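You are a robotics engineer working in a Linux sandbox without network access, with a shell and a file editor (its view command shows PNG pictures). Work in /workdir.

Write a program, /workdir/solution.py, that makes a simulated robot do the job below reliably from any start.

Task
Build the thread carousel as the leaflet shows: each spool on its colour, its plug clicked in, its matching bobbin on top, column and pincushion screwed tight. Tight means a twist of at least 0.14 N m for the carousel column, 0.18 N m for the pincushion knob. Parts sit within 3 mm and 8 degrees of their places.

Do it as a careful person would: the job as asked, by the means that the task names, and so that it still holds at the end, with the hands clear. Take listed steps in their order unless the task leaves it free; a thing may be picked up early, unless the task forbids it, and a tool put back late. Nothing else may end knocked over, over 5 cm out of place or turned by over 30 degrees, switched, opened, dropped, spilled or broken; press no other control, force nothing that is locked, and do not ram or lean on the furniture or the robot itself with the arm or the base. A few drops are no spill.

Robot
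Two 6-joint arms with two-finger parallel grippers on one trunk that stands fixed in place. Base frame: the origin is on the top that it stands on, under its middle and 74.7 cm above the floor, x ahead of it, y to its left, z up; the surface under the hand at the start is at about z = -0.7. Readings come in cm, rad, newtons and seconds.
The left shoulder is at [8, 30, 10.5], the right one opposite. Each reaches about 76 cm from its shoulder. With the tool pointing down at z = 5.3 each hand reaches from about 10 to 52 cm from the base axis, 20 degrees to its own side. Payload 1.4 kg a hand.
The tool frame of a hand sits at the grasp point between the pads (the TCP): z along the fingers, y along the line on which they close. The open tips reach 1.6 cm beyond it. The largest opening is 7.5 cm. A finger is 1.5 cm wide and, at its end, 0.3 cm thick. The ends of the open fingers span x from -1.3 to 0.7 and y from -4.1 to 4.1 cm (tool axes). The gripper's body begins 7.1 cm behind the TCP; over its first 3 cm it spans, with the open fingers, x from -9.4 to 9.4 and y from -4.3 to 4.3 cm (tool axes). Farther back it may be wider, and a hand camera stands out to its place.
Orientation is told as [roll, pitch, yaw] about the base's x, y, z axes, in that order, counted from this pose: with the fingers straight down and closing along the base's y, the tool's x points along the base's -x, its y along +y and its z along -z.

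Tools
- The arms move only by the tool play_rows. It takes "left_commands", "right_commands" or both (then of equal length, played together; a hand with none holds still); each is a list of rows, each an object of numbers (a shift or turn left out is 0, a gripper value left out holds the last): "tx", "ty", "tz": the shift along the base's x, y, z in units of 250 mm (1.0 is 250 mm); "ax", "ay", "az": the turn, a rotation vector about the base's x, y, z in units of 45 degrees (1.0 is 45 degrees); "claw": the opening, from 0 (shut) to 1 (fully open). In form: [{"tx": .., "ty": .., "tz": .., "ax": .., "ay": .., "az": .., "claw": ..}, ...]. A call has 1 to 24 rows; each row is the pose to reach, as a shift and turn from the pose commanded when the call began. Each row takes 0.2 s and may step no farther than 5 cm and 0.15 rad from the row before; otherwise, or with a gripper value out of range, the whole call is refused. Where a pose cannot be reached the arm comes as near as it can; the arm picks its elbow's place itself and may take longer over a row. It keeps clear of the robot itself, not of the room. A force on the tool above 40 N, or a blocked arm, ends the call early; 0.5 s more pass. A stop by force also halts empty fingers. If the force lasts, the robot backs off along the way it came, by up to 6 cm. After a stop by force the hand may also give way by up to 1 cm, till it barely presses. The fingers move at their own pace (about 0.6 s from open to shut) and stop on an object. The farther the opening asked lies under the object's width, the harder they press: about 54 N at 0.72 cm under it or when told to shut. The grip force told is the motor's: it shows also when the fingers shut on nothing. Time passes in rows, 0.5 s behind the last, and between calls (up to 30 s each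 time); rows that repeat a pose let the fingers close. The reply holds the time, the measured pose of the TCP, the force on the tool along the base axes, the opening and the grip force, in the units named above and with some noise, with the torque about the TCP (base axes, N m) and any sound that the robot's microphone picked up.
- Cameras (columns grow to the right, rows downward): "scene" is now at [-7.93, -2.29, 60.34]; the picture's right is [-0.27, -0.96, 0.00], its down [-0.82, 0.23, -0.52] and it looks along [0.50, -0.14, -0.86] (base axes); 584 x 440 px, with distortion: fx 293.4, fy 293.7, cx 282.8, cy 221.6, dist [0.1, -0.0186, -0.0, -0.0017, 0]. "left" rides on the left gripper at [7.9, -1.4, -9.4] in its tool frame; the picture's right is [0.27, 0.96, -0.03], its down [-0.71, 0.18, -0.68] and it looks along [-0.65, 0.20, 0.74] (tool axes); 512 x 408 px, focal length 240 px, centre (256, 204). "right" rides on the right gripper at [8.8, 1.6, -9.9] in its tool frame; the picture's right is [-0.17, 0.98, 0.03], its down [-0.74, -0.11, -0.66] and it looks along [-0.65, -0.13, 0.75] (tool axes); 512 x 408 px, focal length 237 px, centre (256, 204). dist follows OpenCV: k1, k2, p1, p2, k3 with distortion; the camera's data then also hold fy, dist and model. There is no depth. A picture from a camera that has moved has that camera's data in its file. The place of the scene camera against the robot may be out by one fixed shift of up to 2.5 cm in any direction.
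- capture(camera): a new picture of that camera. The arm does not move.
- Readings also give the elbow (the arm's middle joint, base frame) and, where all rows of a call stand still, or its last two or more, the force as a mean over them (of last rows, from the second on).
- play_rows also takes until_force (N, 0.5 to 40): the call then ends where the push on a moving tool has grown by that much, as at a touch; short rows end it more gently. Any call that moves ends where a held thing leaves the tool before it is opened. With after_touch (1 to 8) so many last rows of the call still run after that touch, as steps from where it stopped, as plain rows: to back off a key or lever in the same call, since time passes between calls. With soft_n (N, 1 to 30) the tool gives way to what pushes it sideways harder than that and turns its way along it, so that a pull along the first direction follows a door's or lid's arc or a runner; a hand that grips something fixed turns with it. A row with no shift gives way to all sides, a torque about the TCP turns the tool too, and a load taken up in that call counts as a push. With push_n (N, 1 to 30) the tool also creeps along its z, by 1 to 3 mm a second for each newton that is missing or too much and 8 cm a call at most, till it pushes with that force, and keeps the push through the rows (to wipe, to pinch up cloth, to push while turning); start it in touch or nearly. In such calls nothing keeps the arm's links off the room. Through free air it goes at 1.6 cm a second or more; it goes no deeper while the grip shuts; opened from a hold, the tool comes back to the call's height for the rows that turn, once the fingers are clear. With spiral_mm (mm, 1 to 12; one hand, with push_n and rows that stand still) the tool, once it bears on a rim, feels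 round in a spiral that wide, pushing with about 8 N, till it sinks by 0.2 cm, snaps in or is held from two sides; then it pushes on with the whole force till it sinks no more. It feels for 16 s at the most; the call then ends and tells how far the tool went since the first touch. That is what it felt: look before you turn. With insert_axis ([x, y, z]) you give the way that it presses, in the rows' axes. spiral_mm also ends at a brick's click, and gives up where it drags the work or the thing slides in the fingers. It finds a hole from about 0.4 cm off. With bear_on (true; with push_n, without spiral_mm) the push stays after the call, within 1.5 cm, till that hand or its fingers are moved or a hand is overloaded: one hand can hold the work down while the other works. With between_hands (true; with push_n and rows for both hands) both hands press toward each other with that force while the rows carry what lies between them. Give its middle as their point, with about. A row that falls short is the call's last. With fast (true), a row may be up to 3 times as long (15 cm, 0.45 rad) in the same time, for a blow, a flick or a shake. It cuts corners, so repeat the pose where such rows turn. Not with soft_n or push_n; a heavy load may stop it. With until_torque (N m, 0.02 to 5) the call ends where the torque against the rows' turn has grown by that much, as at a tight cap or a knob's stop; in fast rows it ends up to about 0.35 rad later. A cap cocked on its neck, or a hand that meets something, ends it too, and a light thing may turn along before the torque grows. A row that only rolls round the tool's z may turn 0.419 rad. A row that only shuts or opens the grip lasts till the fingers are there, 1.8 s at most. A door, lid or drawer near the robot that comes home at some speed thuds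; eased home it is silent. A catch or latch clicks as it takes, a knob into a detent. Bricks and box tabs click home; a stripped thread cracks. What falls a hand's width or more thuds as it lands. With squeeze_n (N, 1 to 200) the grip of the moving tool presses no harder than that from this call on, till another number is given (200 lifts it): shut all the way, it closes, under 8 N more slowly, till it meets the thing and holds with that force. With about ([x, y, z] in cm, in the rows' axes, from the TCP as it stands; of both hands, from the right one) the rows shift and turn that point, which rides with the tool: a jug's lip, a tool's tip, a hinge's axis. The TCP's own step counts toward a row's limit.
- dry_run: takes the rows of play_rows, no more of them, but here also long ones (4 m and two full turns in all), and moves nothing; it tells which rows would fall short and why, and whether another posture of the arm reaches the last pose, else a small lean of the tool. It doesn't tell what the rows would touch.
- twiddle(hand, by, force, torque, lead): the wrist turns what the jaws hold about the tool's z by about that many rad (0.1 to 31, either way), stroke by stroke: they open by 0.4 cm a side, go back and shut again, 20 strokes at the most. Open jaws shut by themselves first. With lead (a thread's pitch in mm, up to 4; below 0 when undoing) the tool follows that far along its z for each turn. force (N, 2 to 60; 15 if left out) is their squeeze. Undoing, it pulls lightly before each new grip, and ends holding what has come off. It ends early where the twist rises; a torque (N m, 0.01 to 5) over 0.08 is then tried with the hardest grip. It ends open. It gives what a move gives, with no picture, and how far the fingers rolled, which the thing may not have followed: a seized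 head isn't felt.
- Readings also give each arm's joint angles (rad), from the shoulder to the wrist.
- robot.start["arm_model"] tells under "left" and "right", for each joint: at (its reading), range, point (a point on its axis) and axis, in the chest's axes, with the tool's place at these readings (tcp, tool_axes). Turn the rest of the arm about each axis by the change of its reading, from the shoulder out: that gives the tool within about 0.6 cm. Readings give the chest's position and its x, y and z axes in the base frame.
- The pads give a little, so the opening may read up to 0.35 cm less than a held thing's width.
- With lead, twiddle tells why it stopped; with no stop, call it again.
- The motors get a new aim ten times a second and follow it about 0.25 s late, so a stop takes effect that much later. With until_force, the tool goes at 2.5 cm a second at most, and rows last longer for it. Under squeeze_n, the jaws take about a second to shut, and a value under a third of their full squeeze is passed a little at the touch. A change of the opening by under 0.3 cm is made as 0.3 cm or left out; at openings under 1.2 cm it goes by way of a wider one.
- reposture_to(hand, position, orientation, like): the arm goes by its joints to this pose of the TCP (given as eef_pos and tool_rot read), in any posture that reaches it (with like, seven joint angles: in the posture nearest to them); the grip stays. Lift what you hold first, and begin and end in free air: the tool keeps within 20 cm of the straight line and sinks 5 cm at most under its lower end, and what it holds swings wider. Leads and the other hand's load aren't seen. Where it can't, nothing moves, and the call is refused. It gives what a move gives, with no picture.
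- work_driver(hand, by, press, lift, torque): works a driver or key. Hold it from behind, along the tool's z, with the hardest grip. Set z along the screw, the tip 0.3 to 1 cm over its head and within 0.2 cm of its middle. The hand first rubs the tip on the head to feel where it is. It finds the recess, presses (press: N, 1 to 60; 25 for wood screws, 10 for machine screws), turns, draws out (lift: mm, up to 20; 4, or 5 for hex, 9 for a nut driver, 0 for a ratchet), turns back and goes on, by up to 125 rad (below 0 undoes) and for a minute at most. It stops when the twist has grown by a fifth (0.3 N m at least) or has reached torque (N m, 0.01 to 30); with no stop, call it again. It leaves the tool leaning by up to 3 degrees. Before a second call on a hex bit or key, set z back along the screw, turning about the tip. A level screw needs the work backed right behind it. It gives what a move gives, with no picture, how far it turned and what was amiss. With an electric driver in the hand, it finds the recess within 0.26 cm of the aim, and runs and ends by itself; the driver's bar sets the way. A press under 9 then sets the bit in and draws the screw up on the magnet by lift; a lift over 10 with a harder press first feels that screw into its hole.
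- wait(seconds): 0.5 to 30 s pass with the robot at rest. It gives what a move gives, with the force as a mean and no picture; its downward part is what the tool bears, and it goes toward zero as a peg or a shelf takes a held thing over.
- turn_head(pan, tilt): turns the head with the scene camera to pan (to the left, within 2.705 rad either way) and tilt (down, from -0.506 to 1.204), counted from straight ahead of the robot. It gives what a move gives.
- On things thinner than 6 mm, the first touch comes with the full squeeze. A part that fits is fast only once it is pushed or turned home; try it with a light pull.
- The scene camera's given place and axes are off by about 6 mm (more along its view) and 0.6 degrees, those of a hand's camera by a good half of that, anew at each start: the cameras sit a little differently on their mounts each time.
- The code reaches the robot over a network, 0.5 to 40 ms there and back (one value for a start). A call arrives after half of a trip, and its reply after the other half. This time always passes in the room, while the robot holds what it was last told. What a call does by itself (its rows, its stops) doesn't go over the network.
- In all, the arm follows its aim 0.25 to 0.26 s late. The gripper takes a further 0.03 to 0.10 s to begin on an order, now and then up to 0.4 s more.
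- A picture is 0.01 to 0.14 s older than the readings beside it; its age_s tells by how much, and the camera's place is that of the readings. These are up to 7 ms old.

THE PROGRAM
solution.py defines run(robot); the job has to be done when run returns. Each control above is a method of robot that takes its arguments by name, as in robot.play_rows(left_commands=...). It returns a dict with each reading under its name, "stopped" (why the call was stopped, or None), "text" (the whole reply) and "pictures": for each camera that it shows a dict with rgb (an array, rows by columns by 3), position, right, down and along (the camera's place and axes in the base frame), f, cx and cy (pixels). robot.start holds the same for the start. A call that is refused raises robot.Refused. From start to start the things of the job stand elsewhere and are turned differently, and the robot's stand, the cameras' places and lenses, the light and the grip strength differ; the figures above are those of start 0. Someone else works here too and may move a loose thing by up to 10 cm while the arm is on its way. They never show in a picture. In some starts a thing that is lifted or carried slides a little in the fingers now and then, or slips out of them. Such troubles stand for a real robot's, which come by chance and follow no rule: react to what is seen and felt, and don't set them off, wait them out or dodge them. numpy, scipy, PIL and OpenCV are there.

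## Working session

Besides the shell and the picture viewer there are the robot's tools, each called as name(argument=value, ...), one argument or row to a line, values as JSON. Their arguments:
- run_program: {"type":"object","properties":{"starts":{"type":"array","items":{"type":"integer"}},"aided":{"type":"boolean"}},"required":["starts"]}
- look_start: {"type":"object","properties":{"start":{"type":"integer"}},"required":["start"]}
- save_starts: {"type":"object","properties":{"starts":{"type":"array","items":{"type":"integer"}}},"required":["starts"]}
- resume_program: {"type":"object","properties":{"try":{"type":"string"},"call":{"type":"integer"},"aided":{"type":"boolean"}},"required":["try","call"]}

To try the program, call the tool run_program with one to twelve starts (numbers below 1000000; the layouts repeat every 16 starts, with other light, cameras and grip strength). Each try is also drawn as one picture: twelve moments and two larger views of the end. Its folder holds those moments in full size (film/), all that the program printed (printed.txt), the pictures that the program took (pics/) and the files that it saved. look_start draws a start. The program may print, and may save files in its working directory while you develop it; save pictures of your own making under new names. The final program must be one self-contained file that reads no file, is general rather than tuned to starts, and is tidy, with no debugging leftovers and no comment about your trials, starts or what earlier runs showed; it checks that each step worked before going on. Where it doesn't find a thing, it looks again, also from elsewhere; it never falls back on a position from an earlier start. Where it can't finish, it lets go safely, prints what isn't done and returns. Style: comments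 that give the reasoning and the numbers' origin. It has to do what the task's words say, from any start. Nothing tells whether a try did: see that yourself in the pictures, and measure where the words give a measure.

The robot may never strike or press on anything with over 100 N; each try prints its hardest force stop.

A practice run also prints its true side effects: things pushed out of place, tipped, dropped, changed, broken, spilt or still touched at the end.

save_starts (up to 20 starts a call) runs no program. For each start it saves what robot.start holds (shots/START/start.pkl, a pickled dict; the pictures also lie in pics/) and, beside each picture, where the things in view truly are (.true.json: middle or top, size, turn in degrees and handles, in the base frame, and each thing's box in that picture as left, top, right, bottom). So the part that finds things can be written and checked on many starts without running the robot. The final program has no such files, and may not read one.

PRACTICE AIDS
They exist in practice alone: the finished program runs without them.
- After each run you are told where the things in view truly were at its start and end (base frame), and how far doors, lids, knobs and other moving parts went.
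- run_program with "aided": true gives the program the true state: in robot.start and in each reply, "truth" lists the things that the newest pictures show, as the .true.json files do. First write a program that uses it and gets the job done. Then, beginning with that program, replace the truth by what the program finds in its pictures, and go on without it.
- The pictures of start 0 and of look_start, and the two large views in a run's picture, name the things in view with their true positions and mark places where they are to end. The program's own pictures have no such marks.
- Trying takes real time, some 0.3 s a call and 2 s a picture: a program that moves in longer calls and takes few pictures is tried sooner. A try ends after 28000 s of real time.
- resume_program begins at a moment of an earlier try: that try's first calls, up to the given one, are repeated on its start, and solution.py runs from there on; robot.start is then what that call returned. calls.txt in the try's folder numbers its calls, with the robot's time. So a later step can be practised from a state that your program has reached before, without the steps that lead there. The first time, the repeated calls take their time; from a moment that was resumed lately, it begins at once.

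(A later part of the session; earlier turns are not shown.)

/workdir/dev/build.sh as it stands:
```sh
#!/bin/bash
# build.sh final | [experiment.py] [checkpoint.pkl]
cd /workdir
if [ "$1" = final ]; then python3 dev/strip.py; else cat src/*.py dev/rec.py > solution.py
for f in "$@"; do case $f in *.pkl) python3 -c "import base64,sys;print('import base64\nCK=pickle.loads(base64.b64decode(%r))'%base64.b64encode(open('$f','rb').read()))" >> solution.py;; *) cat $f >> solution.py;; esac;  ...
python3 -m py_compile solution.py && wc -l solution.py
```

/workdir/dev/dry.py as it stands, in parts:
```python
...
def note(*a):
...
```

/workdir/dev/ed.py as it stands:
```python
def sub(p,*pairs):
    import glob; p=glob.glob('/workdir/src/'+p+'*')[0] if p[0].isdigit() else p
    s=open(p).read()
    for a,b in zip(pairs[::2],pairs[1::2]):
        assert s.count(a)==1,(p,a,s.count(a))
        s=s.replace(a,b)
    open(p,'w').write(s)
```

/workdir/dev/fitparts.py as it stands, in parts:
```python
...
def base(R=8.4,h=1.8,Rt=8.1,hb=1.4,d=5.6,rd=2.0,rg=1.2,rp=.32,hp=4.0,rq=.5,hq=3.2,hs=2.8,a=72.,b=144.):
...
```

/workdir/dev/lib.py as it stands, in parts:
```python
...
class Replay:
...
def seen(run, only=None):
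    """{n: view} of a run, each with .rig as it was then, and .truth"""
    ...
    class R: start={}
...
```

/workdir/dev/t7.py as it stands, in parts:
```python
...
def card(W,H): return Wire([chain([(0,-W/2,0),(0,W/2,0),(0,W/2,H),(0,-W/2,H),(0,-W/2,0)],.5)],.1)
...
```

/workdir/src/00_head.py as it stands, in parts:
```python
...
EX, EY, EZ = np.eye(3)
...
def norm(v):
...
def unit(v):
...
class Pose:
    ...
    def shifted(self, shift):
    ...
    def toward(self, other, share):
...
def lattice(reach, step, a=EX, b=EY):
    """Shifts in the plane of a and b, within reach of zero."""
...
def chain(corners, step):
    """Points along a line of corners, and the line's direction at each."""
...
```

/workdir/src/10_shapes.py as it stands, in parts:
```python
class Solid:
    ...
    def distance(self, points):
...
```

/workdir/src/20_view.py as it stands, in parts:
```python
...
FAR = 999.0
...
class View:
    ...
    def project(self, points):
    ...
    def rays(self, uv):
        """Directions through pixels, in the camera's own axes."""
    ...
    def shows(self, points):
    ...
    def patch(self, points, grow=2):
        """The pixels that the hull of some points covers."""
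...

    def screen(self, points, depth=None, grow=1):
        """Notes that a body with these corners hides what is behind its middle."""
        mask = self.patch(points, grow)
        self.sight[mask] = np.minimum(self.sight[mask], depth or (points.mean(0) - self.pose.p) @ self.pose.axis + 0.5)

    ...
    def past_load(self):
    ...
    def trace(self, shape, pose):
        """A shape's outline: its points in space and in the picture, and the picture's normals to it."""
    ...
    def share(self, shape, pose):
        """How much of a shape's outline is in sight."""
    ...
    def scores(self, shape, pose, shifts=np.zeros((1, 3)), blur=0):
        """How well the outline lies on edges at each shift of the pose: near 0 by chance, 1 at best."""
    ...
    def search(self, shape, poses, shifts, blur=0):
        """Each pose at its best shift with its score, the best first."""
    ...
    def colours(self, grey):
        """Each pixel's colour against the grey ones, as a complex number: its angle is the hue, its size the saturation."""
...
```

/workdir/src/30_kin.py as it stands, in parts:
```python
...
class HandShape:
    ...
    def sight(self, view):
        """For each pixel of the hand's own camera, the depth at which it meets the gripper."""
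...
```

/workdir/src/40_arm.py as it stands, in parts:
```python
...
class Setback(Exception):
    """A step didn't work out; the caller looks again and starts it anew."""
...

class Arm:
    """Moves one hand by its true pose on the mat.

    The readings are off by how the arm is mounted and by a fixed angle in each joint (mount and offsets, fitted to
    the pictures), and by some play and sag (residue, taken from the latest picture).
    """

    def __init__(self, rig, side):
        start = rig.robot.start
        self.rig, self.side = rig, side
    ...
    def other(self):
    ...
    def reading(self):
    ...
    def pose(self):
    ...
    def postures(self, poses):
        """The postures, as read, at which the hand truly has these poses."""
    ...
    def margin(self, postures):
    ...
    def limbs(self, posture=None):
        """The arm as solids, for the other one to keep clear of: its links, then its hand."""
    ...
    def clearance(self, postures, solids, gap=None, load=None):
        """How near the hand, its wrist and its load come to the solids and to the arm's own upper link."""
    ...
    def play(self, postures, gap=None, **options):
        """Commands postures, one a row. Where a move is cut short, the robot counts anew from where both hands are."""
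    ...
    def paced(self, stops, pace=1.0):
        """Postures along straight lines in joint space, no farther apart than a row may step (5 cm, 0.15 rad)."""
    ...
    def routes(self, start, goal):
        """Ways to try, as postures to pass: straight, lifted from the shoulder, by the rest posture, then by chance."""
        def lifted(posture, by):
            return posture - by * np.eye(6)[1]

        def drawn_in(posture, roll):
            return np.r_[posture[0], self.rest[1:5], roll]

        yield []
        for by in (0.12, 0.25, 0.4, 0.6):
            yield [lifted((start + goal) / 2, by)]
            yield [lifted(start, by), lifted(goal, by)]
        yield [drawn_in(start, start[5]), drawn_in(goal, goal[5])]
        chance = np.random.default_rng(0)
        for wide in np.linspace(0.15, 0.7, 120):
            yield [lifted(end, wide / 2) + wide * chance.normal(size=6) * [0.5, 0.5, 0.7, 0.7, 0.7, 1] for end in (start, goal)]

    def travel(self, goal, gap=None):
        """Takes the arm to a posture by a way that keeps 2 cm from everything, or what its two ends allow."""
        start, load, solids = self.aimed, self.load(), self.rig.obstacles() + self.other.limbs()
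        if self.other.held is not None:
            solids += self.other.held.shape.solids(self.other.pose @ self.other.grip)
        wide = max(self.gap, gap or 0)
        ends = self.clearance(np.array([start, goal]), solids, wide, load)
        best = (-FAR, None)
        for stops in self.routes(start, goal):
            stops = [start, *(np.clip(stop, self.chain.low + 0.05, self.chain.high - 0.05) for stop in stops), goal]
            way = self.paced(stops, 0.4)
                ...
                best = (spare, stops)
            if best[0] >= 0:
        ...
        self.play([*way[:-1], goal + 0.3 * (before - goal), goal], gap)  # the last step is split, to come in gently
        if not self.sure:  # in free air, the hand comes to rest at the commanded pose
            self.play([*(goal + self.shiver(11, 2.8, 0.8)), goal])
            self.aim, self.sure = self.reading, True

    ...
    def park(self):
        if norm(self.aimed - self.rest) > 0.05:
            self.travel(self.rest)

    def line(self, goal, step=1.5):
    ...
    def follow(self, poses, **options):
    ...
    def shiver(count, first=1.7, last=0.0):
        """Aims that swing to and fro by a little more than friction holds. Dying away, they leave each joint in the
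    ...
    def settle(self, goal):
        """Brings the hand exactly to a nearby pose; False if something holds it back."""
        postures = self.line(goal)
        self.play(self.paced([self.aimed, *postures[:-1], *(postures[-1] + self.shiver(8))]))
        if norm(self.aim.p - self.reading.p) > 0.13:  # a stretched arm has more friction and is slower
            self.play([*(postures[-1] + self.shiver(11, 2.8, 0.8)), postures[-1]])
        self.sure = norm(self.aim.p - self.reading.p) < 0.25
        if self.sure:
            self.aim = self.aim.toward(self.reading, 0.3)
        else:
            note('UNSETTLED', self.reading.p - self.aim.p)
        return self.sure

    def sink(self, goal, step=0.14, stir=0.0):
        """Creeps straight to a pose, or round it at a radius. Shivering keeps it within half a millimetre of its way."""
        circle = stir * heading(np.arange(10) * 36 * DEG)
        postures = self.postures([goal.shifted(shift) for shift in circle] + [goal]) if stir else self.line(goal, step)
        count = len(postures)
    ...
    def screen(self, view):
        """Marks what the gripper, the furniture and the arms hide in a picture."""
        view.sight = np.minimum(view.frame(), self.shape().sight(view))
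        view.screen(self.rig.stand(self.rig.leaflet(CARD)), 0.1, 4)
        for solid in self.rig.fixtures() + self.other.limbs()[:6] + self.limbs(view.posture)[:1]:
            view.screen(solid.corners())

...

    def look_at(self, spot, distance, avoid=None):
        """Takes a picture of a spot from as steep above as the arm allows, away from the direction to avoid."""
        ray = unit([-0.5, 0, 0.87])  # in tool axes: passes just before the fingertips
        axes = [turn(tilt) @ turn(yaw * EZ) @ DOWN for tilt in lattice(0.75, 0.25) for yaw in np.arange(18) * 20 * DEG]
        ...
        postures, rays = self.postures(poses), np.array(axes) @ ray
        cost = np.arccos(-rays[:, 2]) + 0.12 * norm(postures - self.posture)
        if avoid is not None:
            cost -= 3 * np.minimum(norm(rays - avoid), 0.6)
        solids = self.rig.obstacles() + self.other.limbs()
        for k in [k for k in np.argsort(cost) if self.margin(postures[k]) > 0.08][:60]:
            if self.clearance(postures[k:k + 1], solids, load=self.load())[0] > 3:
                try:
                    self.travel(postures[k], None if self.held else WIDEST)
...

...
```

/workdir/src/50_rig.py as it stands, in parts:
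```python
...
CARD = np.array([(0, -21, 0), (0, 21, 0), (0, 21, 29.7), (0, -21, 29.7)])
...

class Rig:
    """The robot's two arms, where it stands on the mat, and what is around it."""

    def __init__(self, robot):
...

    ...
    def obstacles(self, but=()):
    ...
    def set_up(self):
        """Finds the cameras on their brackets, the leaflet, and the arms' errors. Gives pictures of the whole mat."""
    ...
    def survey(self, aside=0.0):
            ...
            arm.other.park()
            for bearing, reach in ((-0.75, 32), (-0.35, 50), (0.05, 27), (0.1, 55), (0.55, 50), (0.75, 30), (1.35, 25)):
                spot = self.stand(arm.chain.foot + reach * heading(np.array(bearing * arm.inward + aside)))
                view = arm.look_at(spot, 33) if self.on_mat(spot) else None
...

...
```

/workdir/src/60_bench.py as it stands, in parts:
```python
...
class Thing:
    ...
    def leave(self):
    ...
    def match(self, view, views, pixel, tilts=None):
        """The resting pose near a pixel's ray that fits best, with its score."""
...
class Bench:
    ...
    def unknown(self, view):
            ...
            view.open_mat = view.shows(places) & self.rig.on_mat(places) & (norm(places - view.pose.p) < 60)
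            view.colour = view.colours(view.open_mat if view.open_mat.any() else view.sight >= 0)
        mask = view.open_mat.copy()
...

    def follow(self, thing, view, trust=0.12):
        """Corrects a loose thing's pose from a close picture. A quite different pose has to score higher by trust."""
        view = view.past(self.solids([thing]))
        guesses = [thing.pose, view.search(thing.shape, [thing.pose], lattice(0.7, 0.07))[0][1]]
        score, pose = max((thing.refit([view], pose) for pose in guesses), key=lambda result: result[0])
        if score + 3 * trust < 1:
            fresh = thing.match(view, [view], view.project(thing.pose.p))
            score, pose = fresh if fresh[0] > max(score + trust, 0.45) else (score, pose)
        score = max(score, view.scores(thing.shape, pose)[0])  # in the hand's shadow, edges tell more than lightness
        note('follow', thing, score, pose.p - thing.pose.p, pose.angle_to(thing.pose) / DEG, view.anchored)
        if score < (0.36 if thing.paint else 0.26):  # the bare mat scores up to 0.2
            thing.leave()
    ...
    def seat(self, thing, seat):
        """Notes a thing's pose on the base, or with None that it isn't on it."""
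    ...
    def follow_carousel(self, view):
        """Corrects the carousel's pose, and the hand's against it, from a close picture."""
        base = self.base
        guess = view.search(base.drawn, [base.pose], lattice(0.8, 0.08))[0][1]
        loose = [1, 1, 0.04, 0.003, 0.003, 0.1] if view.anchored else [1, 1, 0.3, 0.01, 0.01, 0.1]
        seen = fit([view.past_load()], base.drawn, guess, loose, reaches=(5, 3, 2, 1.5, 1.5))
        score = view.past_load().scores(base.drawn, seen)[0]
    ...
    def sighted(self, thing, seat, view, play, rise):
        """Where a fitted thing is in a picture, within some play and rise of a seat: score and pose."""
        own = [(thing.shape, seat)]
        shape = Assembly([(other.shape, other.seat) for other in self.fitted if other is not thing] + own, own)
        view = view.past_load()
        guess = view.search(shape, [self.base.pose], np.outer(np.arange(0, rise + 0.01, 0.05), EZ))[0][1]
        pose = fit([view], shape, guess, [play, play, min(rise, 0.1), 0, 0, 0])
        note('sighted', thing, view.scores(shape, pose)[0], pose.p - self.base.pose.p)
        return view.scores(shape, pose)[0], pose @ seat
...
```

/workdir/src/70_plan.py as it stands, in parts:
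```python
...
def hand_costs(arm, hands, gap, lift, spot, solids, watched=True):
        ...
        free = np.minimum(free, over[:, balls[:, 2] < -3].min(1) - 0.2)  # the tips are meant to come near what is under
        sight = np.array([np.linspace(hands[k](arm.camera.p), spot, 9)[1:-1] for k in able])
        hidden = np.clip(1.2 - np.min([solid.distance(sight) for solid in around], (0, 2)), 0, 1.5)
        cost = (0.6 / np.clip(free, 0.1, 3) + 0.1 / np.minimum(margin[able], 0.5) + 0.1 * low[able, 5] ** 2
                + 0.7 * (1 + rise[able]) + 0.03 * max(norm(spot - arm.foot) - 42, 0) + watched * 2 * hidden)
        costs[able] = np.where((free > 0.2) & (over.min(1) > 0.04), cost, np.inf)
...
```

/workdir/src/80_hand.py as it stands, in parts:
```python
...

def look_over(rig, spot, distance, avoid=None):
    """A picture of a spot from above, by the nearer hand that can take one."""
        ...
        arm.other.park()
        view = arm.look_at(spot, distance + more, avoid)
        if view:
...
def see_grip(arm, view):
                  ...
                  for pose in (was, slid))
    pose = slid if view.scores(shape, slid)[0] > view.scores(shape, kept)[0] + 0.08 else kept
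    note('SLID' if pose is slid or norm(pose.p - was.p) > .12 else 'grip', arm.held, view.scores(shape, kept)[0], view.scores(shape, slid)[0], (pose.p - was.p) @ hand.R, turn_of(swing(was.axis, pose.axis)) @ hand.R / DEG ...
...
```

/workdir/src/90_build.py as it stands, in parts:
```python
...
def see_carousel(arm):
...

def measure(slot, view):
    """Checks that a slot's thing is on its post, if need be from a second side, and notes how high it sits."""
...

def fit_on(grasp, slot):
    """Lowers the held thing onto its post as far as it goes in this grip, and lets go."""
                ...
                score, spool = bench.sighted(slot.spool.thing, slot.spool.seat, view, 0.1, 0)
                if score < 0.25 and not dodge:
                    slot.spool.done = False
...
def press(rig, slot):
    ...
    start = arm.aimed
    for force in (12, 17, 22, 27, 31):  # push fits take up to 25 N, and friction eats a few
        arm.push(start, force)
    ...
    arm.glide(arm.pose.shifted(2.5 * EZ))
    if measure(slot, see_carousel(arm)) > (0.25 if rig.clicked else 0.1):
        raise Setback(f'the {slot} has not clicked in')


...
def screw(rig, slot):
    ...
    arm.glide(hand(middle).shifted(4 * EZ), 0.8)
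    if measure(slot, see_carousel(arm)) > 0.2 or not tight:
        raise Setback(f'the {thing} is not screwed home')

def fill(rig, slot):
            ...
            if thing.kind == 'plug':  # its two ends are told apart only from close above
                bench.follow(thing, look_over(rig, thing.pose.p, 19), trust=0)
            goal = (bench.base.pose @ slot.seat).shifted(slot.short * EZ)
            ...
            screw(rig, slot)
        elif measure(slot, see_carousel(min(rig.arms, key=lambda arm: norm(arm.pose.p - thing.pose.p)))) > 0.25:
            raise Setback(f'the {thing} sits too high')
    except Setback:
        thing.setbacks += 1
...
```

View /workdir/tmp/m.png

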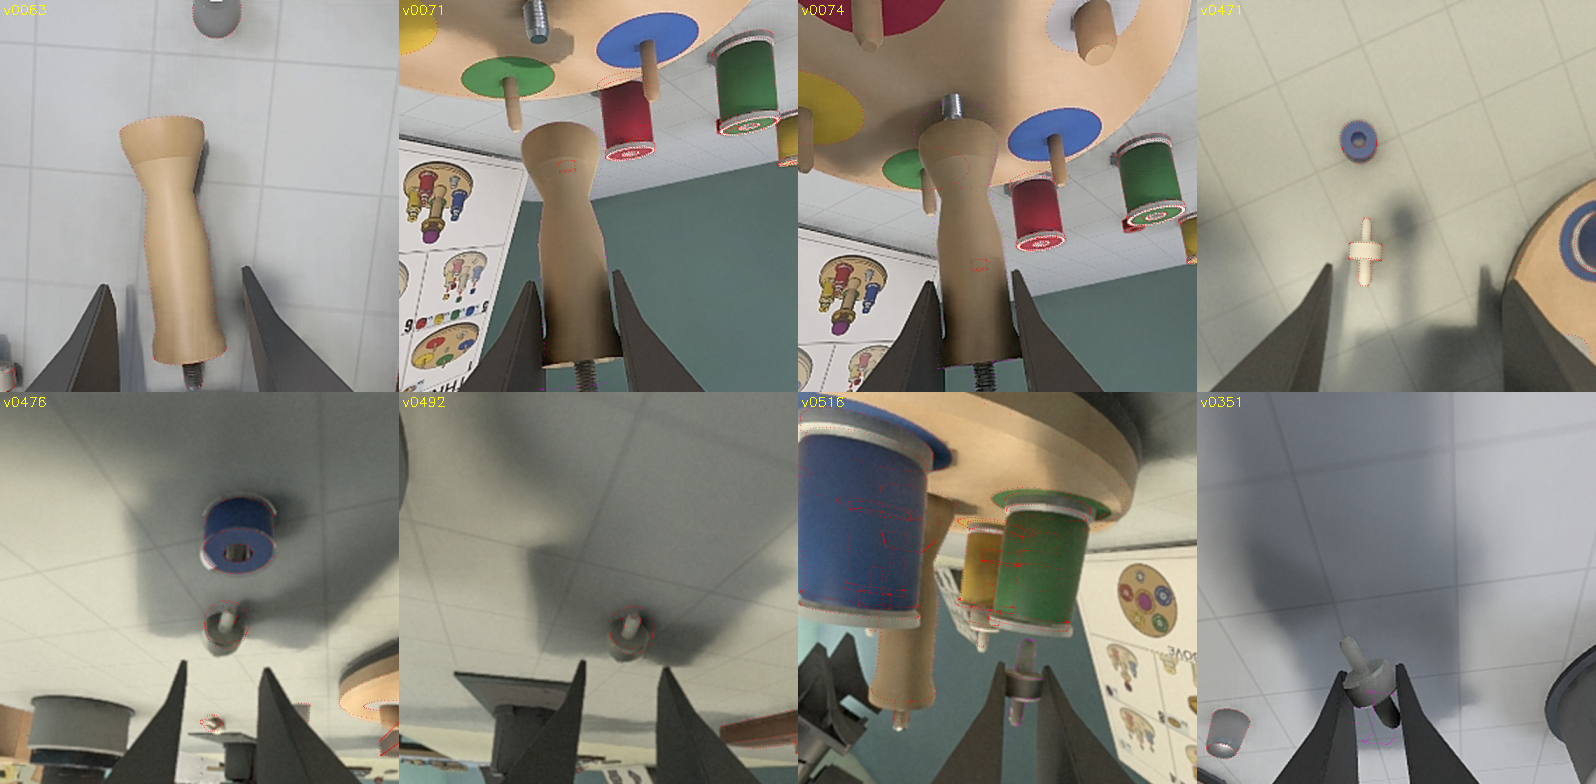

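```bash
cd /workdir && grep -n -A9 '^def seen' dev/lib.py | cut -c1-220; cat > tmp/a.py <<'E'
exec(open('/workdir/dev/lib.py').read())
ims=[]
for run,ns in (('runs/026_start29',(115,390,614,624,790)),('runs/026_start19',(71,))):
  for n,rig,v in seen(run):
    if n in ns or n>ns[-1]-4 and len(ims)==4:
        v.arm.screen(v); im=cv2.imread(f'{run}/v{n:04d}.jpg'); im=cv2.resize(im,None,fx=.5,fy=.5,interpolation=cv2.INTER_AREA); im[v.sight<5,0]=255; ims.append(im); print(n,v.arm.side,v.pose.p,np.unique(v.sight.round())[:6])
cv2.imwrite('tmp/m.png',np.vstack([np.hstack(ims[i:i+3]) for i in range(0,6,3)]))
E
python3 tmp/a.py; tail -4 runs/026_start29/notes.txt | cut -c1-150
```

```text
106:def seen(run, only=None):
107-    """{n: view} of a run, each with .rig as it was then, and .truth"""
108-    d=run if os.path.isdir(str(run)) else glob.glob(f'/workdir/runs/{int(run):03d}_*')[0]
109-    G=dict(globals()); src=open('/workdir/dev/rec.py').read(); exec('RIG=[None]\n'+src[src.index('def _pp'):],G)
110-    st,calls=load(d); f=open(d+'/views.pkl','rb'); out={}
111-    class R: start={}
112-    while True:
113-        try: n,side,pose,anch,q,D=pickle.load(f)
114-        except EOFError: return out
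115-        if only and n not in only: continue
[788 1102s] carousel 0.858 [-0.   -0.01 -0.01] [ 0.14 -0.03  0.09] True
[788 1102s] sighted red spool 0.914 [-0.01  0.02  0.26]
[788 1102s] height red spool 0.914 0.258
[788 1102s] SETBACK the red spool sits too highTraceback (most recent call last):
  File "/workdir/tmp/a.py", line 4, in <module>
    for n,rig,v in seen(run):
        ^^^^^^^
TypeError: cannot unpack non-iterable int object
```

View /workdir/tmp/m.png

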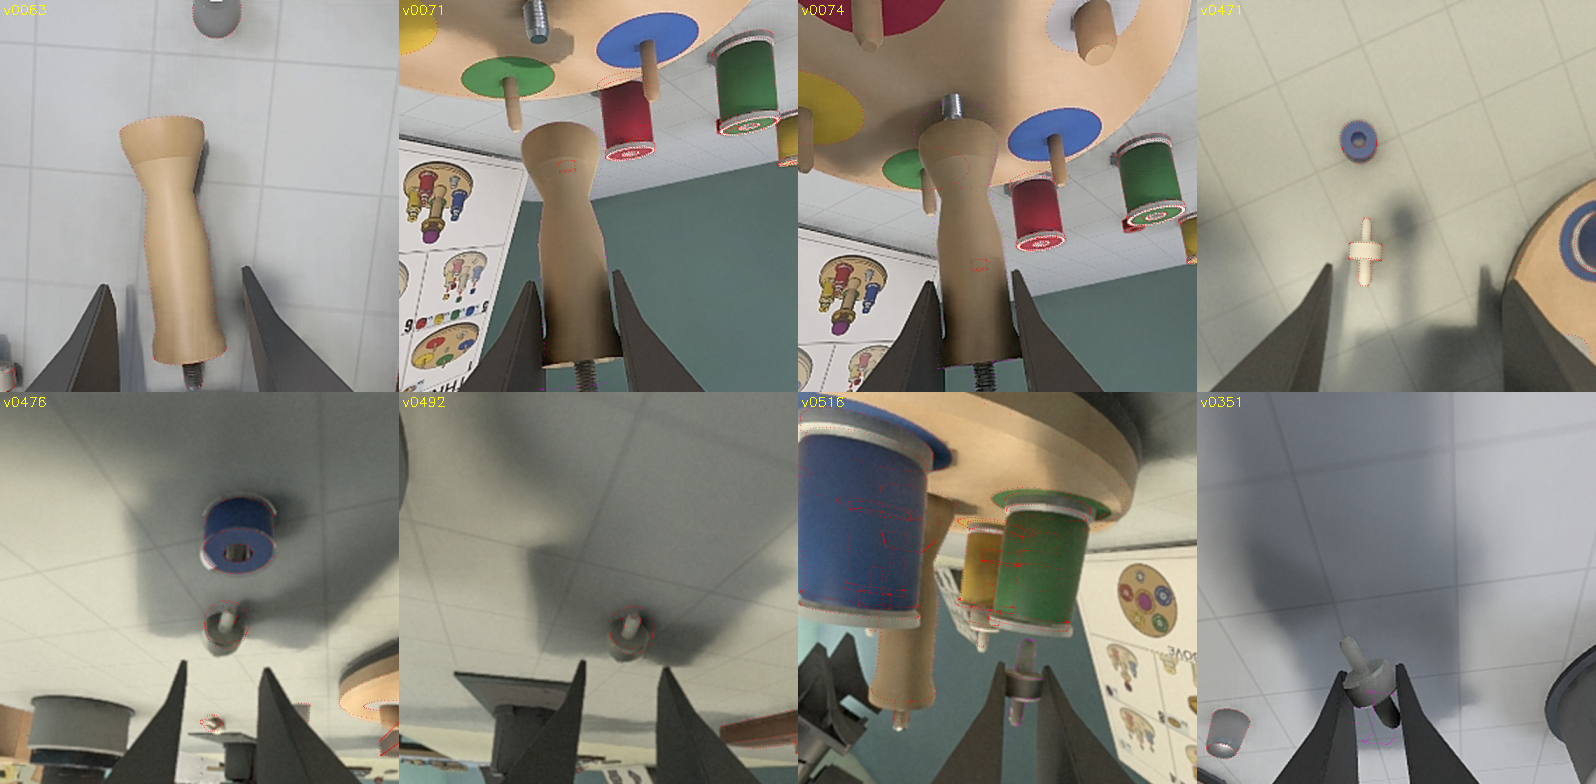

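```bash
cd /workdir && sed -n 116,117p dev/lib.py | cut -c1-330; cat > tmp/a.py <<'E'
exec(open('/workdir/dev/lib.py').read())
ims=[]
for run,ns in (('runs/026_start29',(115,390,614,624,788)),('runs/026_start19',(71,))):
  for n,v in seen(run,ns).items():
        v.arm.screen(v); im=cv2.imread(f'{run}/v{n:04d}.jpg'); im=cv2.resize(im,None,fx=.5,fy=.5,interpolation=cv2.INTER_AREA); im[v.sight<5,0]=255; ims.append(im); print(n,v.arm.side,v.pose.p,np.unique(v.sight.round())[:6])
cv2.imwrite('tmp/m.png',np.vstack([np.hstack(ims[i:i+3]) for i in range(0,6,3)]))
E
python3 tmp/a.py
```

```text
        r=calls[n-1][2]; v=View(r['pictures'][side]); v.rig=G['restore'](R,D); v.arm=v.rig.arms[side=='right']; v.pose,v.anchored,v.posture,v.truth,v.n=Pose(*pose),anch,q,r.get('truth'),n
        v.arm.screen(v); out[n]=v
115 right [ 29.41 -17.     9.99] [0. 5. 6. 7. 8. 9.]
390 right [ 26.03 -12.17  11.56] [0. 5. 6. 7. 8. 9.]
614 right [ 34.45 -19.64   7.93] [0. 5. 6. 7. 8. 9.]
624 right [ 23.6  -13.15  17.13] [0. 5. 6. 7. 8. 9.]
788 right [ 26.82 -22.7   17.32] [0. 5. 6. 7. 8. 9.]
71 right [25.38 -6.3  10.48] [ 0.  6.  7.  8.  9. 10.]
```

View /workdir/tmp/m.png

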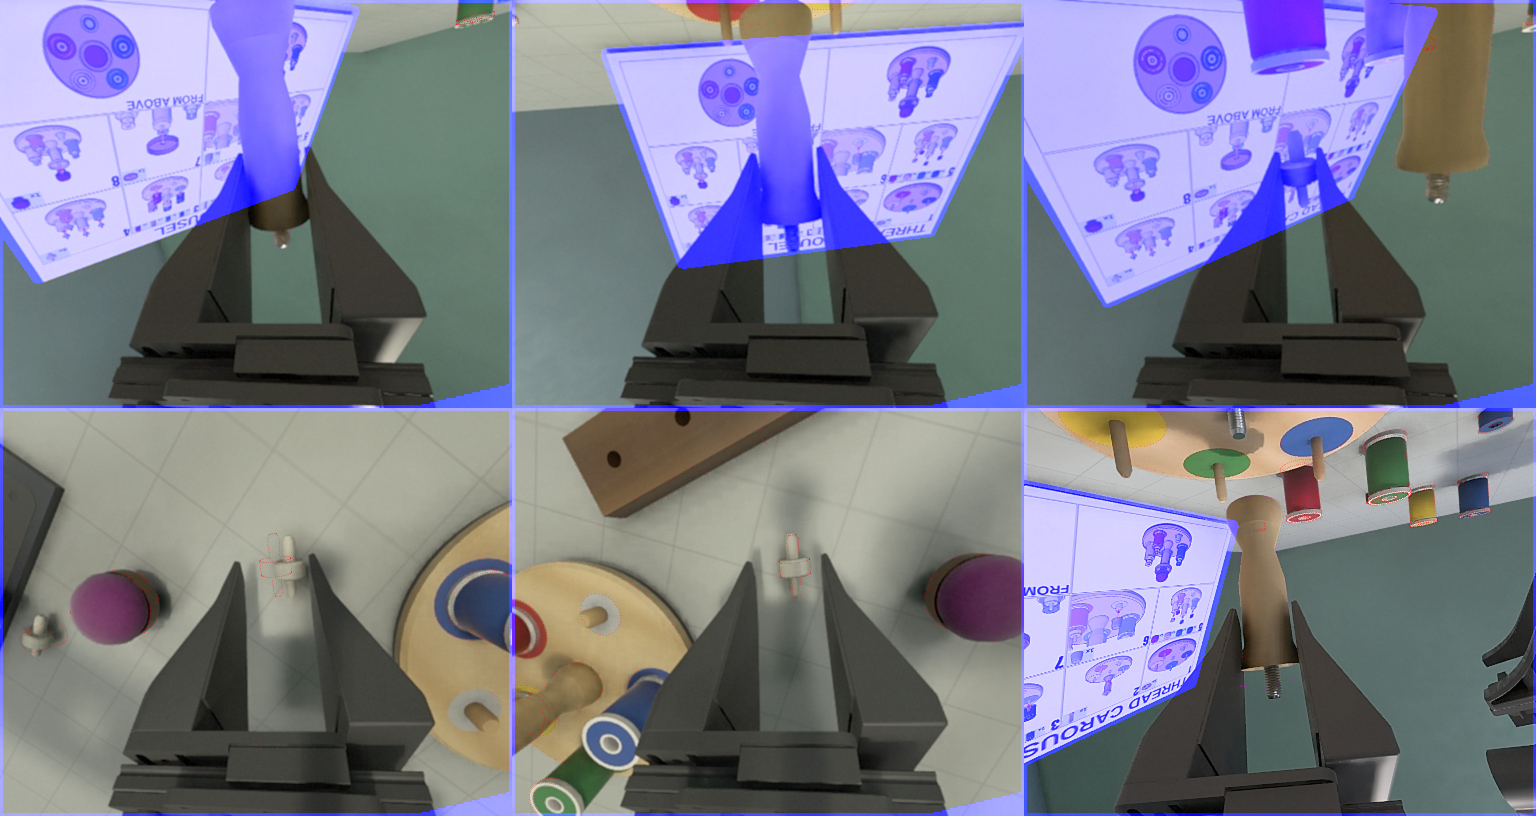

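```bash
cd /workdir && cat > tmp/a.py <<'E'
exec(open('/workdir/dev/lib.py').read())
rp=Replay('runs/026_start24'); rig=Rig(rp)
try: rig.set_up()
except NoWay as e: print(e)
a=rig.arms[0]; print(a.aimed,a.posture,a.rest,a.chain.low,a.chain.high,rig.leaflet.p,rig.stand.R[0])
S=rig.obstacles()+a.other.limbs()
for q in np.linspace(a.aimed,a.rest,8): print(np.array([a.clearance(q[None],[s])[0] for s in S]).round(0),a.clearance(q[None],[]))
E
python3 tmp/a.py 2>&1 | tail -12 | sed 's/  */ /g'
```

```text
the left arm finds no free way
[-1.65 -1.89 1.65 0.1 0.32 1.22] [-1.64 -1.89 1.64 0.1 0.31 1.21] [-0.15 -2.25 2. -0.25 0. 0. ] [-3.02 -3.11 0.3 -2.87 -1.3 -2.06] [2.58 0.49 2.81 0.21 1.3 2.06] [ 58.73 -10.93 0.9 ] [0.96 0.29 0. ]
[11. 11. 4. 11. 11. 11. 11. 11. 11. 11. 4. 11. 11. 11. 11. 11. 11. 11. 11.] [10.91]
[10. 10. 9. 10. 10. 10. 10. 10. 10. 10. 2. 10. 10. 10. 10. 10. 10. 10. 10.] [9.77]
[9. 9. 9. 9. 9. 9. 9. 9. 9. 9. 1. 9. 9. 9. 9. 9. 9. 9. 9.] [9.14]
[ 8. 8. 8. 8. 8. 8. 8. 8. 8. 8. -0. 8. 8. 8. 8. 8. 8. 8. 8.] [8.1]
[ 6. 6. 6. 6. 6. 6. 6. 6. 6. 6. -1. 6. 6. 6. 6. 6. 6. 6. 6.] [5.56]
[ 3. 3. 3. 3. 3. 3. 3. 3. 3. 3. -0. 3. 3. 3. 3. 3. 3. 3. 3.] [3.41]
[2. 2. 2. 2. 2. 2. 2. 2. 2. 2. 1. 2. 2. 2. 2. 2. 2. 2. 2.] [2.04]
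[2. 2. 2. 2. 2. 2. 2. 2. 2. 2. 2. 2. 2. 2. 2. 2. 2. 2. 2.] [1.89]
```

```bash
cd /workdir && python3 - <<'E'
exec(open('dev/ed.py').read())
sub('40',"for by in (0.12, 0.25, 0.4, 0.6):","for by in (0.12, 0.25, 0.4, -0.25, 0.6, -0.5):",
"""        best = (-FAR, None)
        for stops in self.routes(start, goal):""","""        best = (-FAR, None)
        for stops in self.routes(start, goal) if ends[1] > -0.5 else ():""",
"""        if norm(self.aimed - self.rest) > 0.05:
            self.travel(self.rest)
""","""        if norm(self.aimed - self.rest) > 0.08:
            with contextlib.suppress(NoWay):  # the other arm then has to get round it
                self.travel(self.rest)
""",
"""        if not self.sure:  # in free air, the hand comes to rest at the commanded pose
            self.play([*(goal + self.shiver(11, 2.8, 0.8)), goal])
""","""        if not self.sure:  # in free air, the hand comes to rest at the commanded pose
            self.shake_down(goal)
""",
"""        \"\"\"Brings the hand exactly to a nearby pose; False if something holds it back.\"\"\"
""","""        \"\"\"Brings the hand exactly to a nearby pose.\"\"\"
""",
"""        if norm(self.aim.p - self.reading.p) > 0.13:  # a stretched arm has more friction and is slower
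            self.play([*(postures[-1] + self.shiver(11, 2.8, 0.8)), postures[-1]])
        self.sure = norm(self.aim.p - self.reading.p) < 0.25
        if self.sure:
            self.aim = self.aim.toward(self.reading, 0.3)
        else:
            note('UNSETTLED', self.reading.p - self.aim.p)
        return self.sure
""","""        if norm(self.aim.p - self.reading.p) > 0.13:
            self.shake_down(postures[-1])
        if norm(self.aim.p - self.reading.p) > 0.16:  # what is left is sag, which holds for this posture and load only
            note('UNSETTLED', self.reading.p - self.aim.p)
            self.aim, self.sure = self.reading, False
            self.shake_down(postures[-1])
        else:
            self.aim = self.aim.toward(self.reading, 0.3)

    def shake_down(self, posture):
        \"\"\"A longer, wider shiver: a stretched arm has more friction and is slower.\"\"\"
        self.play(self.paced([self.aimed, *(posture + self.shiver(11, 2.8, 0.8)), posture]))
""",
"""        view.screen(self.rig.stand(self.rig.leaflet(CARD)), 0.1, 4)
""","""        card = self.rig.stand @ self.rig.leaflet
        v, u = np.nonzero(view.patch(card(CARD), 4))
        depth = (card.p - view.pose.p) @ card.R[:, 0] / (view.rays(np.c_[u, v]) @ view.pose.R.T @ card.R[:, 0])
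        view.sight[v, u] = np.minimum(view.sight[v, u], depth)
""",
"""    def look_at(self, spot, distance, avoid=None):
        \"\"\"Takes a picture of a spot from as steep above as the arm allows, away from the direction to avoid.\"\"\"
""","""    def look_at(self, spot, distance, avoid=None, slant=0.0):
        \"\"\"Takes a picture of a spot, if it can at a slant from straight above, and away from a direction to avoid.\"\"\"
""",
"""        cost = np.arccos(-rays[:, 2]) + 0.12 * norm(postures - self.posture)
""","""        cost = np.abs(np.arccos(-rays[:, 2]) - slant) * (1 + 3 * slant) + 0.12 * norm(postures - self.posture)
""",
"""        solids = self.rig.obstacles() + self.other.limbs()
        for k in [k for k in np.argsort(cost) if self.margin(postures[k]) > 0.08][:60]:
""","""        solids = self.rig.obstacles() + self.other.limbs()
        cost += hiddenness(spot - 3.5 * rays, spot - distance * rays, solids)
        for k in [k for k in np.argsort(cost) if self.margin(postures[k]) > 0.08][:60]:
""",
"""class Arm:
""","""def hiddenness(spots, eyes, solids):
    \"\"\"For lines of sight: 0 if one passes the solids by 1.2 cm, up to 1.5 if it goes through one.\"\"\"
    points = np.linspace(spots, eyes, 12)[1:-1]
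    return np.clip(1.2 - np.min([solid.distance(points) for solid in solids], (0, 1)), 0, 1.5)


class Arm:
""")
sub('20',"def screen(self, points, depth=None, grow=1):","def screen(self, points):","mask = self.patch(points, grow)\n        self.sight[mask] = np.minimum(self.sight[mask], depth or (","mask = self.patch(points, 1)\n        self.sight[mask] = np.minimum(self.sight[mask], (")
sub('50',"""            for bearing, reach in ((-0.75, 32), (-0.35, 50), (0.05, 27), (0.1, 55), (0.55, 50), (0.75, 30), (1.35, 25)):
""","""            for bearing, reach in SURVEY:
""","""

class Rig:""","""# Spots round an arm's foot (bearing toward the other arm, reach) whose pictures overlap to cover all that it reaches.
SURVEY = ((-0.75, 32), (-0.35, 50), (0.1, 55), (0.55, 50), (0.05, 29), (0, 11), (1.35, 25), (0.75, 30))


class Rig:""")
sub('60',"""            view.colour = view.colours(""","""            view.open_mat &= ~view.patch(self.rig.stand(self.rig.leaflet(CARD)), 4)  # it shows the same things
            view.colour = view.colours(""",
"""    def follow(self, thing, view, trust=0.12):
        \"\"\"Corrects a loose thing's pose from a close picture. A quite different pose has to score higher by trust.\"\"\"
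""","""    def follow(self, thing, view, afresh=False):
        \"\"\"Corrects a loose thing's pose from a close picture; afresh, it may also lie quite differently.\"\"\"
""","lattice(0.7, 0.07))[0][1]]","lattice(1.0, 0.07))[0][1]]",
"""        if score + 3 * trust < 1:
            fresh = thing.match(view, [view], view.project(thing.pose.p))
            score, pose = fresh if fresh[0] > max(score + trust, 0.45) else (score, pose)
""","""        if afresh:
            score, pose = max((score, pose), thing.match(view, [view], view.project(thing.pose.p)), key=lambda result: result[0])
""",
"if score < (0.36 if thing.paint else 0.26):","if score < (0.36 if thing.paint or afresh else 0.26):",
"""        base = self.base
        guess =""","""        base = self.base
        if view.share(base.drawn, base.pose) < base.drawn.least_seen:
            return
        guess =""",
"""        view = view.past_load()
        guess = view.search(shape""","""        view = view.past_load()
        if view.shows(view.trace(shape, self.base.pose)[0]).sum() < 0.3 * len(view.trace(thing.shape, self.base.pose @ seat)[0]):
            return None, self.base.pose @ seat
        guess = view.search(shape""",
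"within some play and rise of a seat: score and pose.\"\"\"","within some play and rise of a seat: score (None if hidden) and pose.\"\"\"")
sub('70',"""        sight = np.array([np.linspace(hands[k](arm.camera.p), spot, 9)[1:-1] for k in able])
        hidden = np.clip(1.2 - np.min([solid.distance(sight) for solid in around], (0, 2)), 0, 1.5)
""","""        # The hand's camera should see the spot, and from above: a level view can't tell how far off things are.
        eyes = np.array([hands[k](arm.camera.p) for k in able])
        level = np.maximum([0.45 + hands[k].R[2] @ arm.camera.axis for k in able], 0)
        blind = 2 * hiddenness(spot, eyes, around) + 3.5 * level ** 2
""","watched * 2 * hidden)","watched * blind)")
sub('80',"def look_over(rig, spot, distance, avoid=None):","def look_over(rig, spot, distance, avoid=None, slant=0.0):","distance + more, avoid)","distance + more, avoid, slant)",
"pose = slid if view.scores(shape, slid)[0] > view.scores(shape, kept)[0] + 0.08 else kept","pose = slid if view.scores(shape, slid)[0] > max(view.scores(shape, kept)[0] + 0.12, 0.5) else kept")
s=open('src/90_build.py').read()
a=s.index('def measure'); b=s.index('def fit_on')
s=s[:a]+'''def measure(slot, view, highest=FAR):
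    """Checks that a slot's thing is on its post and notes how high it sits. Bad news is checked from other sides."""
    rig, thing = view.arm.rig, slot.thing
    for looks_left in (2, 1, 0):
        score, pose = rig.bench.sighted(thing, slot.seat, view, 0.05, slot.depth)
        there, height = (score or 0) > 0.33, max(pose.p[2] - slot.seat.p[2], 0)  # an empty post scores up to 0.25
        note('height', slot, score or 0.0, pose.p[2] - slot.seat.p[2])
        if there and height < highest or not looks_left:
            break
        view = look_over(rig, pose.p, 22, unit(pose.p - view.pose.p), slant=0.8)
        rig.bench.follow_carousel(view)
    if not there:
        thing.leave()
        rig.bench.seat(thing, None)
        slot.thing, slot.done = None, False
        raise Setback(f'the {thing} is not on its post')
    rig.bench.seat(thing, slot.seat.shifted(height * EZ))
    if height > highest:
        raise Setback(f'the {slot} sits {10 * height:.0f} mm too high')


'''+s[b:]
open('src/90_build.py','w').write(s)
sub('90',"if score < 0.25 and not dodge:","if score is not None and score < 0.2:",
"for force in (12, 17, 22, 27, 31):  # push fits take up to 25 N, and friction eats a few","for force in range(12, 43, 5):  # push fits take up to 25 N, and the joints' friction eats a fifth",
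"""    if measure(slot, see_carousel(arm)) > (0.25 if rig.clicked else 0.1):
        raise Setback(f'the {slot} has not clicked in')
""","""    measure(slot, see_carousel(arm), 0.3 if rig.clicked else 0.08)
""",
"""    if measure(slot, see_carousel(arm)) > 0.2 or not tight:
""","""    measure(slot, see_carousel(arm), 0.22)
    if not tight:
""",
"""        elif measure(slot, see_carousel(min(rig.arms, key=lambda arm: norm(arm.pose.p - thing.pose.p)))) > 0.25:
            raise Setback(f'the {thing} sits too high')
""","""        else:
            measure(slot, see_carousel(min(rig.arms, key=lambda arm: norm(arm.pose.p - thing.pose.p))), 0.25)
""","trust=0)","afresh=True)")
E
grep -E '^\[(30[0-9]|31[0-9]) ' runs/026_start19/notes.txt | sed 's/  */ /g' | grep -E 'push|height|lower' | cut -c1-110; grep -n 'least_seen' src/10*; export OMP_NUM_THREADS=1 OPENBLAS_NUM_THREADS=1
(timeout 570 python3 dev/dry.py 0 1 2 3 4 5 6 7 > tmp/d1.txt 2>&1 &  timeout 570 python3 dev/dry.py 8 9 11 12 13 14 15 > tmp/d2.txt 2>&1; wait); sed -E 's/ (sp|bo|th|di|kn)[01]\.[0-9][lr]-?[0-9]+//g' tmp/d1.txt tmp/d2.txt | cut -c1-400
```

```text
[300 513s] lower 0 [-0.04 -0.1 0.46] 1.0 [3.0, 1.7, 6.5]
[307 520s] height red plug 0.623 0.676
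[311 528s] push 12 0.4 [-0.1, -0.2, 10.8] [-0.06 -0.16 -0.06] []
[312 530s] push 17 0.4 [-0.9, -0.2, 14.9] [-0.07 -0.21 -0.21] []
[313 531s] push 22 0.4 [0.2, -0.4, 19.4] [-0.07 -0.25 -0.28] []
[314 533s] push 27 0.4 [-1.7, -0.7, 22.0] [-0.23 -0.34 -0.71] []
[315 535s] push 31 0.4 [-1.7, -1.9, 24.8] [-0.28 -0.45 -0.9 ] []
[319 538s] height red plug 0.666 0.511
31:    def __init__(self, outlines, least_seen=0.5):
33:        self.least_seen = least_seen  # scores are taken over at least this share of the outline
44:    least_seen = 0.6
89:    least_seen = 0.5
144:    least_seen = 0.15
L0 rygb 705s cpu29 co3.0r-60 Sr-10/210 sp2.0r-30 sp2.6l-40 pl2.9r90> pl1.7r60 pl3.0r-55 pl3.8r100> pl2.4l60 pl3.4r-110> pl2.2l60 Sr-10/170
L1 rygb 717s cpu29 co1.9r60 Sl-10/210 pl3.0r-110> pl1.8l60 pl4.3r-110> pl3.1l-55 pl4.2r90> pl2.6r60 pl2.6r60 Sl-10/170
L2 rygb 785s cpu42 co3.2l-90> co1.9l60 Sl-10/205 sp2.2r-10> pl3.4r-120> pl2.0l60 pl4.3r90> pl3.1l60(0.9,2.2) pl5.1l90> pl3.9l-55(1.3,2.6) pl3.6r90> pl2.4l60 bo2.1l30 Sl-20/140
L3 rygb 714s cpu38 co1.9r60 Sl-10/170 pl5.2r91s-56>(2.1,1.6) pl2.1r60 pl6.9r-86s16>(3.2,1.2) pl3.3r-55(1.3,2.1) pl4.6r-65> pl2.1l60 pl2.4l60 Sl-20/120
L4 rygb 706s cpu29 co2.4l60 Sr-10/210 sp2.3l-20 sp2.9r20 pl2.8r60 pl2.1r60 pl3.3r-100> pl2.1l60 pl3.0r-110> pl1.9l60 Sr-20/145
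L5 rygb 744s cpu39 co3.1r110> co1.7r60 Sr-10/210 sp2.0r-10 pl3.1r-60 pl3.3r100> pl2.0r60 pl3.2r-100> pl2.0l60 pl3.1r-100> pl1.9l60 Sr-20/135
L6 rygb 743s cpu33 co3.1r50 Sl-10/205 sp2.0l-10 pl3.6r80> pl2.3l60 pl4.2r-100> pl2.8r60 pl3.8r90> pl2.6l60 pl2.0l60 di2.0r-10> Sl-10/150
L7 rygb 749s cpu37 co2.0r60 Sr-20/145 sp2.1l-20 sp2.6r20 pl2.2r60 pl3.7l120> pl2.2r60 P1.4 pl3.2r-100> pl2.0l60 P1.4 pl3.2r-100> pl1.9l60 Sr-20/110
L8 rygb 749s cpu31 co4.1r-110> co2.2l60 Sr-10/175 sp2.8l-10> sp2.2l-40 pl6.2r103s81>(2.4,1.7) pl2.8r-60 pl3.9r-100> pl2.6r60 pl3.0r60(0.9,2.2) pl2.3r60 bo2.4r-40 kn2.7r-20(2.2,0.6) Sr-20/125
L9 rygb 775s cpu34 co2.6r60 Sl-20/150 sp3.2l-10> sp2.1r30 sp2.7l30 pl3.0l90> pl1.9l60 pl3.2r-110> pl2.1l60 pl3.9r-100> pl2.6r60 P1.5 pl3.9l80> pl2.1l60 P1.3 Sl-30/130
L11 rygb 730s cpu46 co3.4r70 Sr0/220 sp3.3r-40> pl4.9r126s16> pl2.1r60 pl3.7r-100> pl2.1r60 pl3.3r-110> pl2.1l60 pl2.0r60 Sr-10/185
L12 rygb 750s cpu31 co2.8r90> co1.6r60 Sr-10/195 sp2.1l-10 sp2.5r30 pl3.6r-100> pl2.1r60 pl2.7r60 pl3.3r-110> pl2.2l60 pl2.2r60 Sr-20/125
L13 rygb 774s cpu44 co2.6r-50 Sr-10/210 sp2.3l30 pl3.3l-100> pl2.1r60 pl4.1r80> pl2.7l60 pl3.3r-110> pl2.2l60 pl6.6r137s23>(3.4,2.1) pl2.3r60 bo2.4l-10> Sr-20/140
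L14 rygb 718s cpu31 co2.2r60 Sl-10/160 sp2.0l-10 sp2.4l30 pl3.6r110> pl2.1r60 pl3.9r-100> pl2.4r60 pl2.8l60 P1.6 pl3.6r110> pl2.2l60 bo2.3r-20 Sl-20/120
L15 rygb 759s cpu33 co2.7r-100> co1.6l60 Sl0/225 pl3.2r-100> pl1.8l60 pl3.3r-110> pl1.9l60 pl3.0r60 pl3.8l90> pl2.6r60 di2.0r-30 Sl-10/170
```

```bash
cd /workdir && python3 - <<'E'
exec(open('dev/ed.py').read())
sub('70',"3.5 * level ** 2","6 * level ** 2")
E
dev/build.sh
```

```text
2163 solution.py
```

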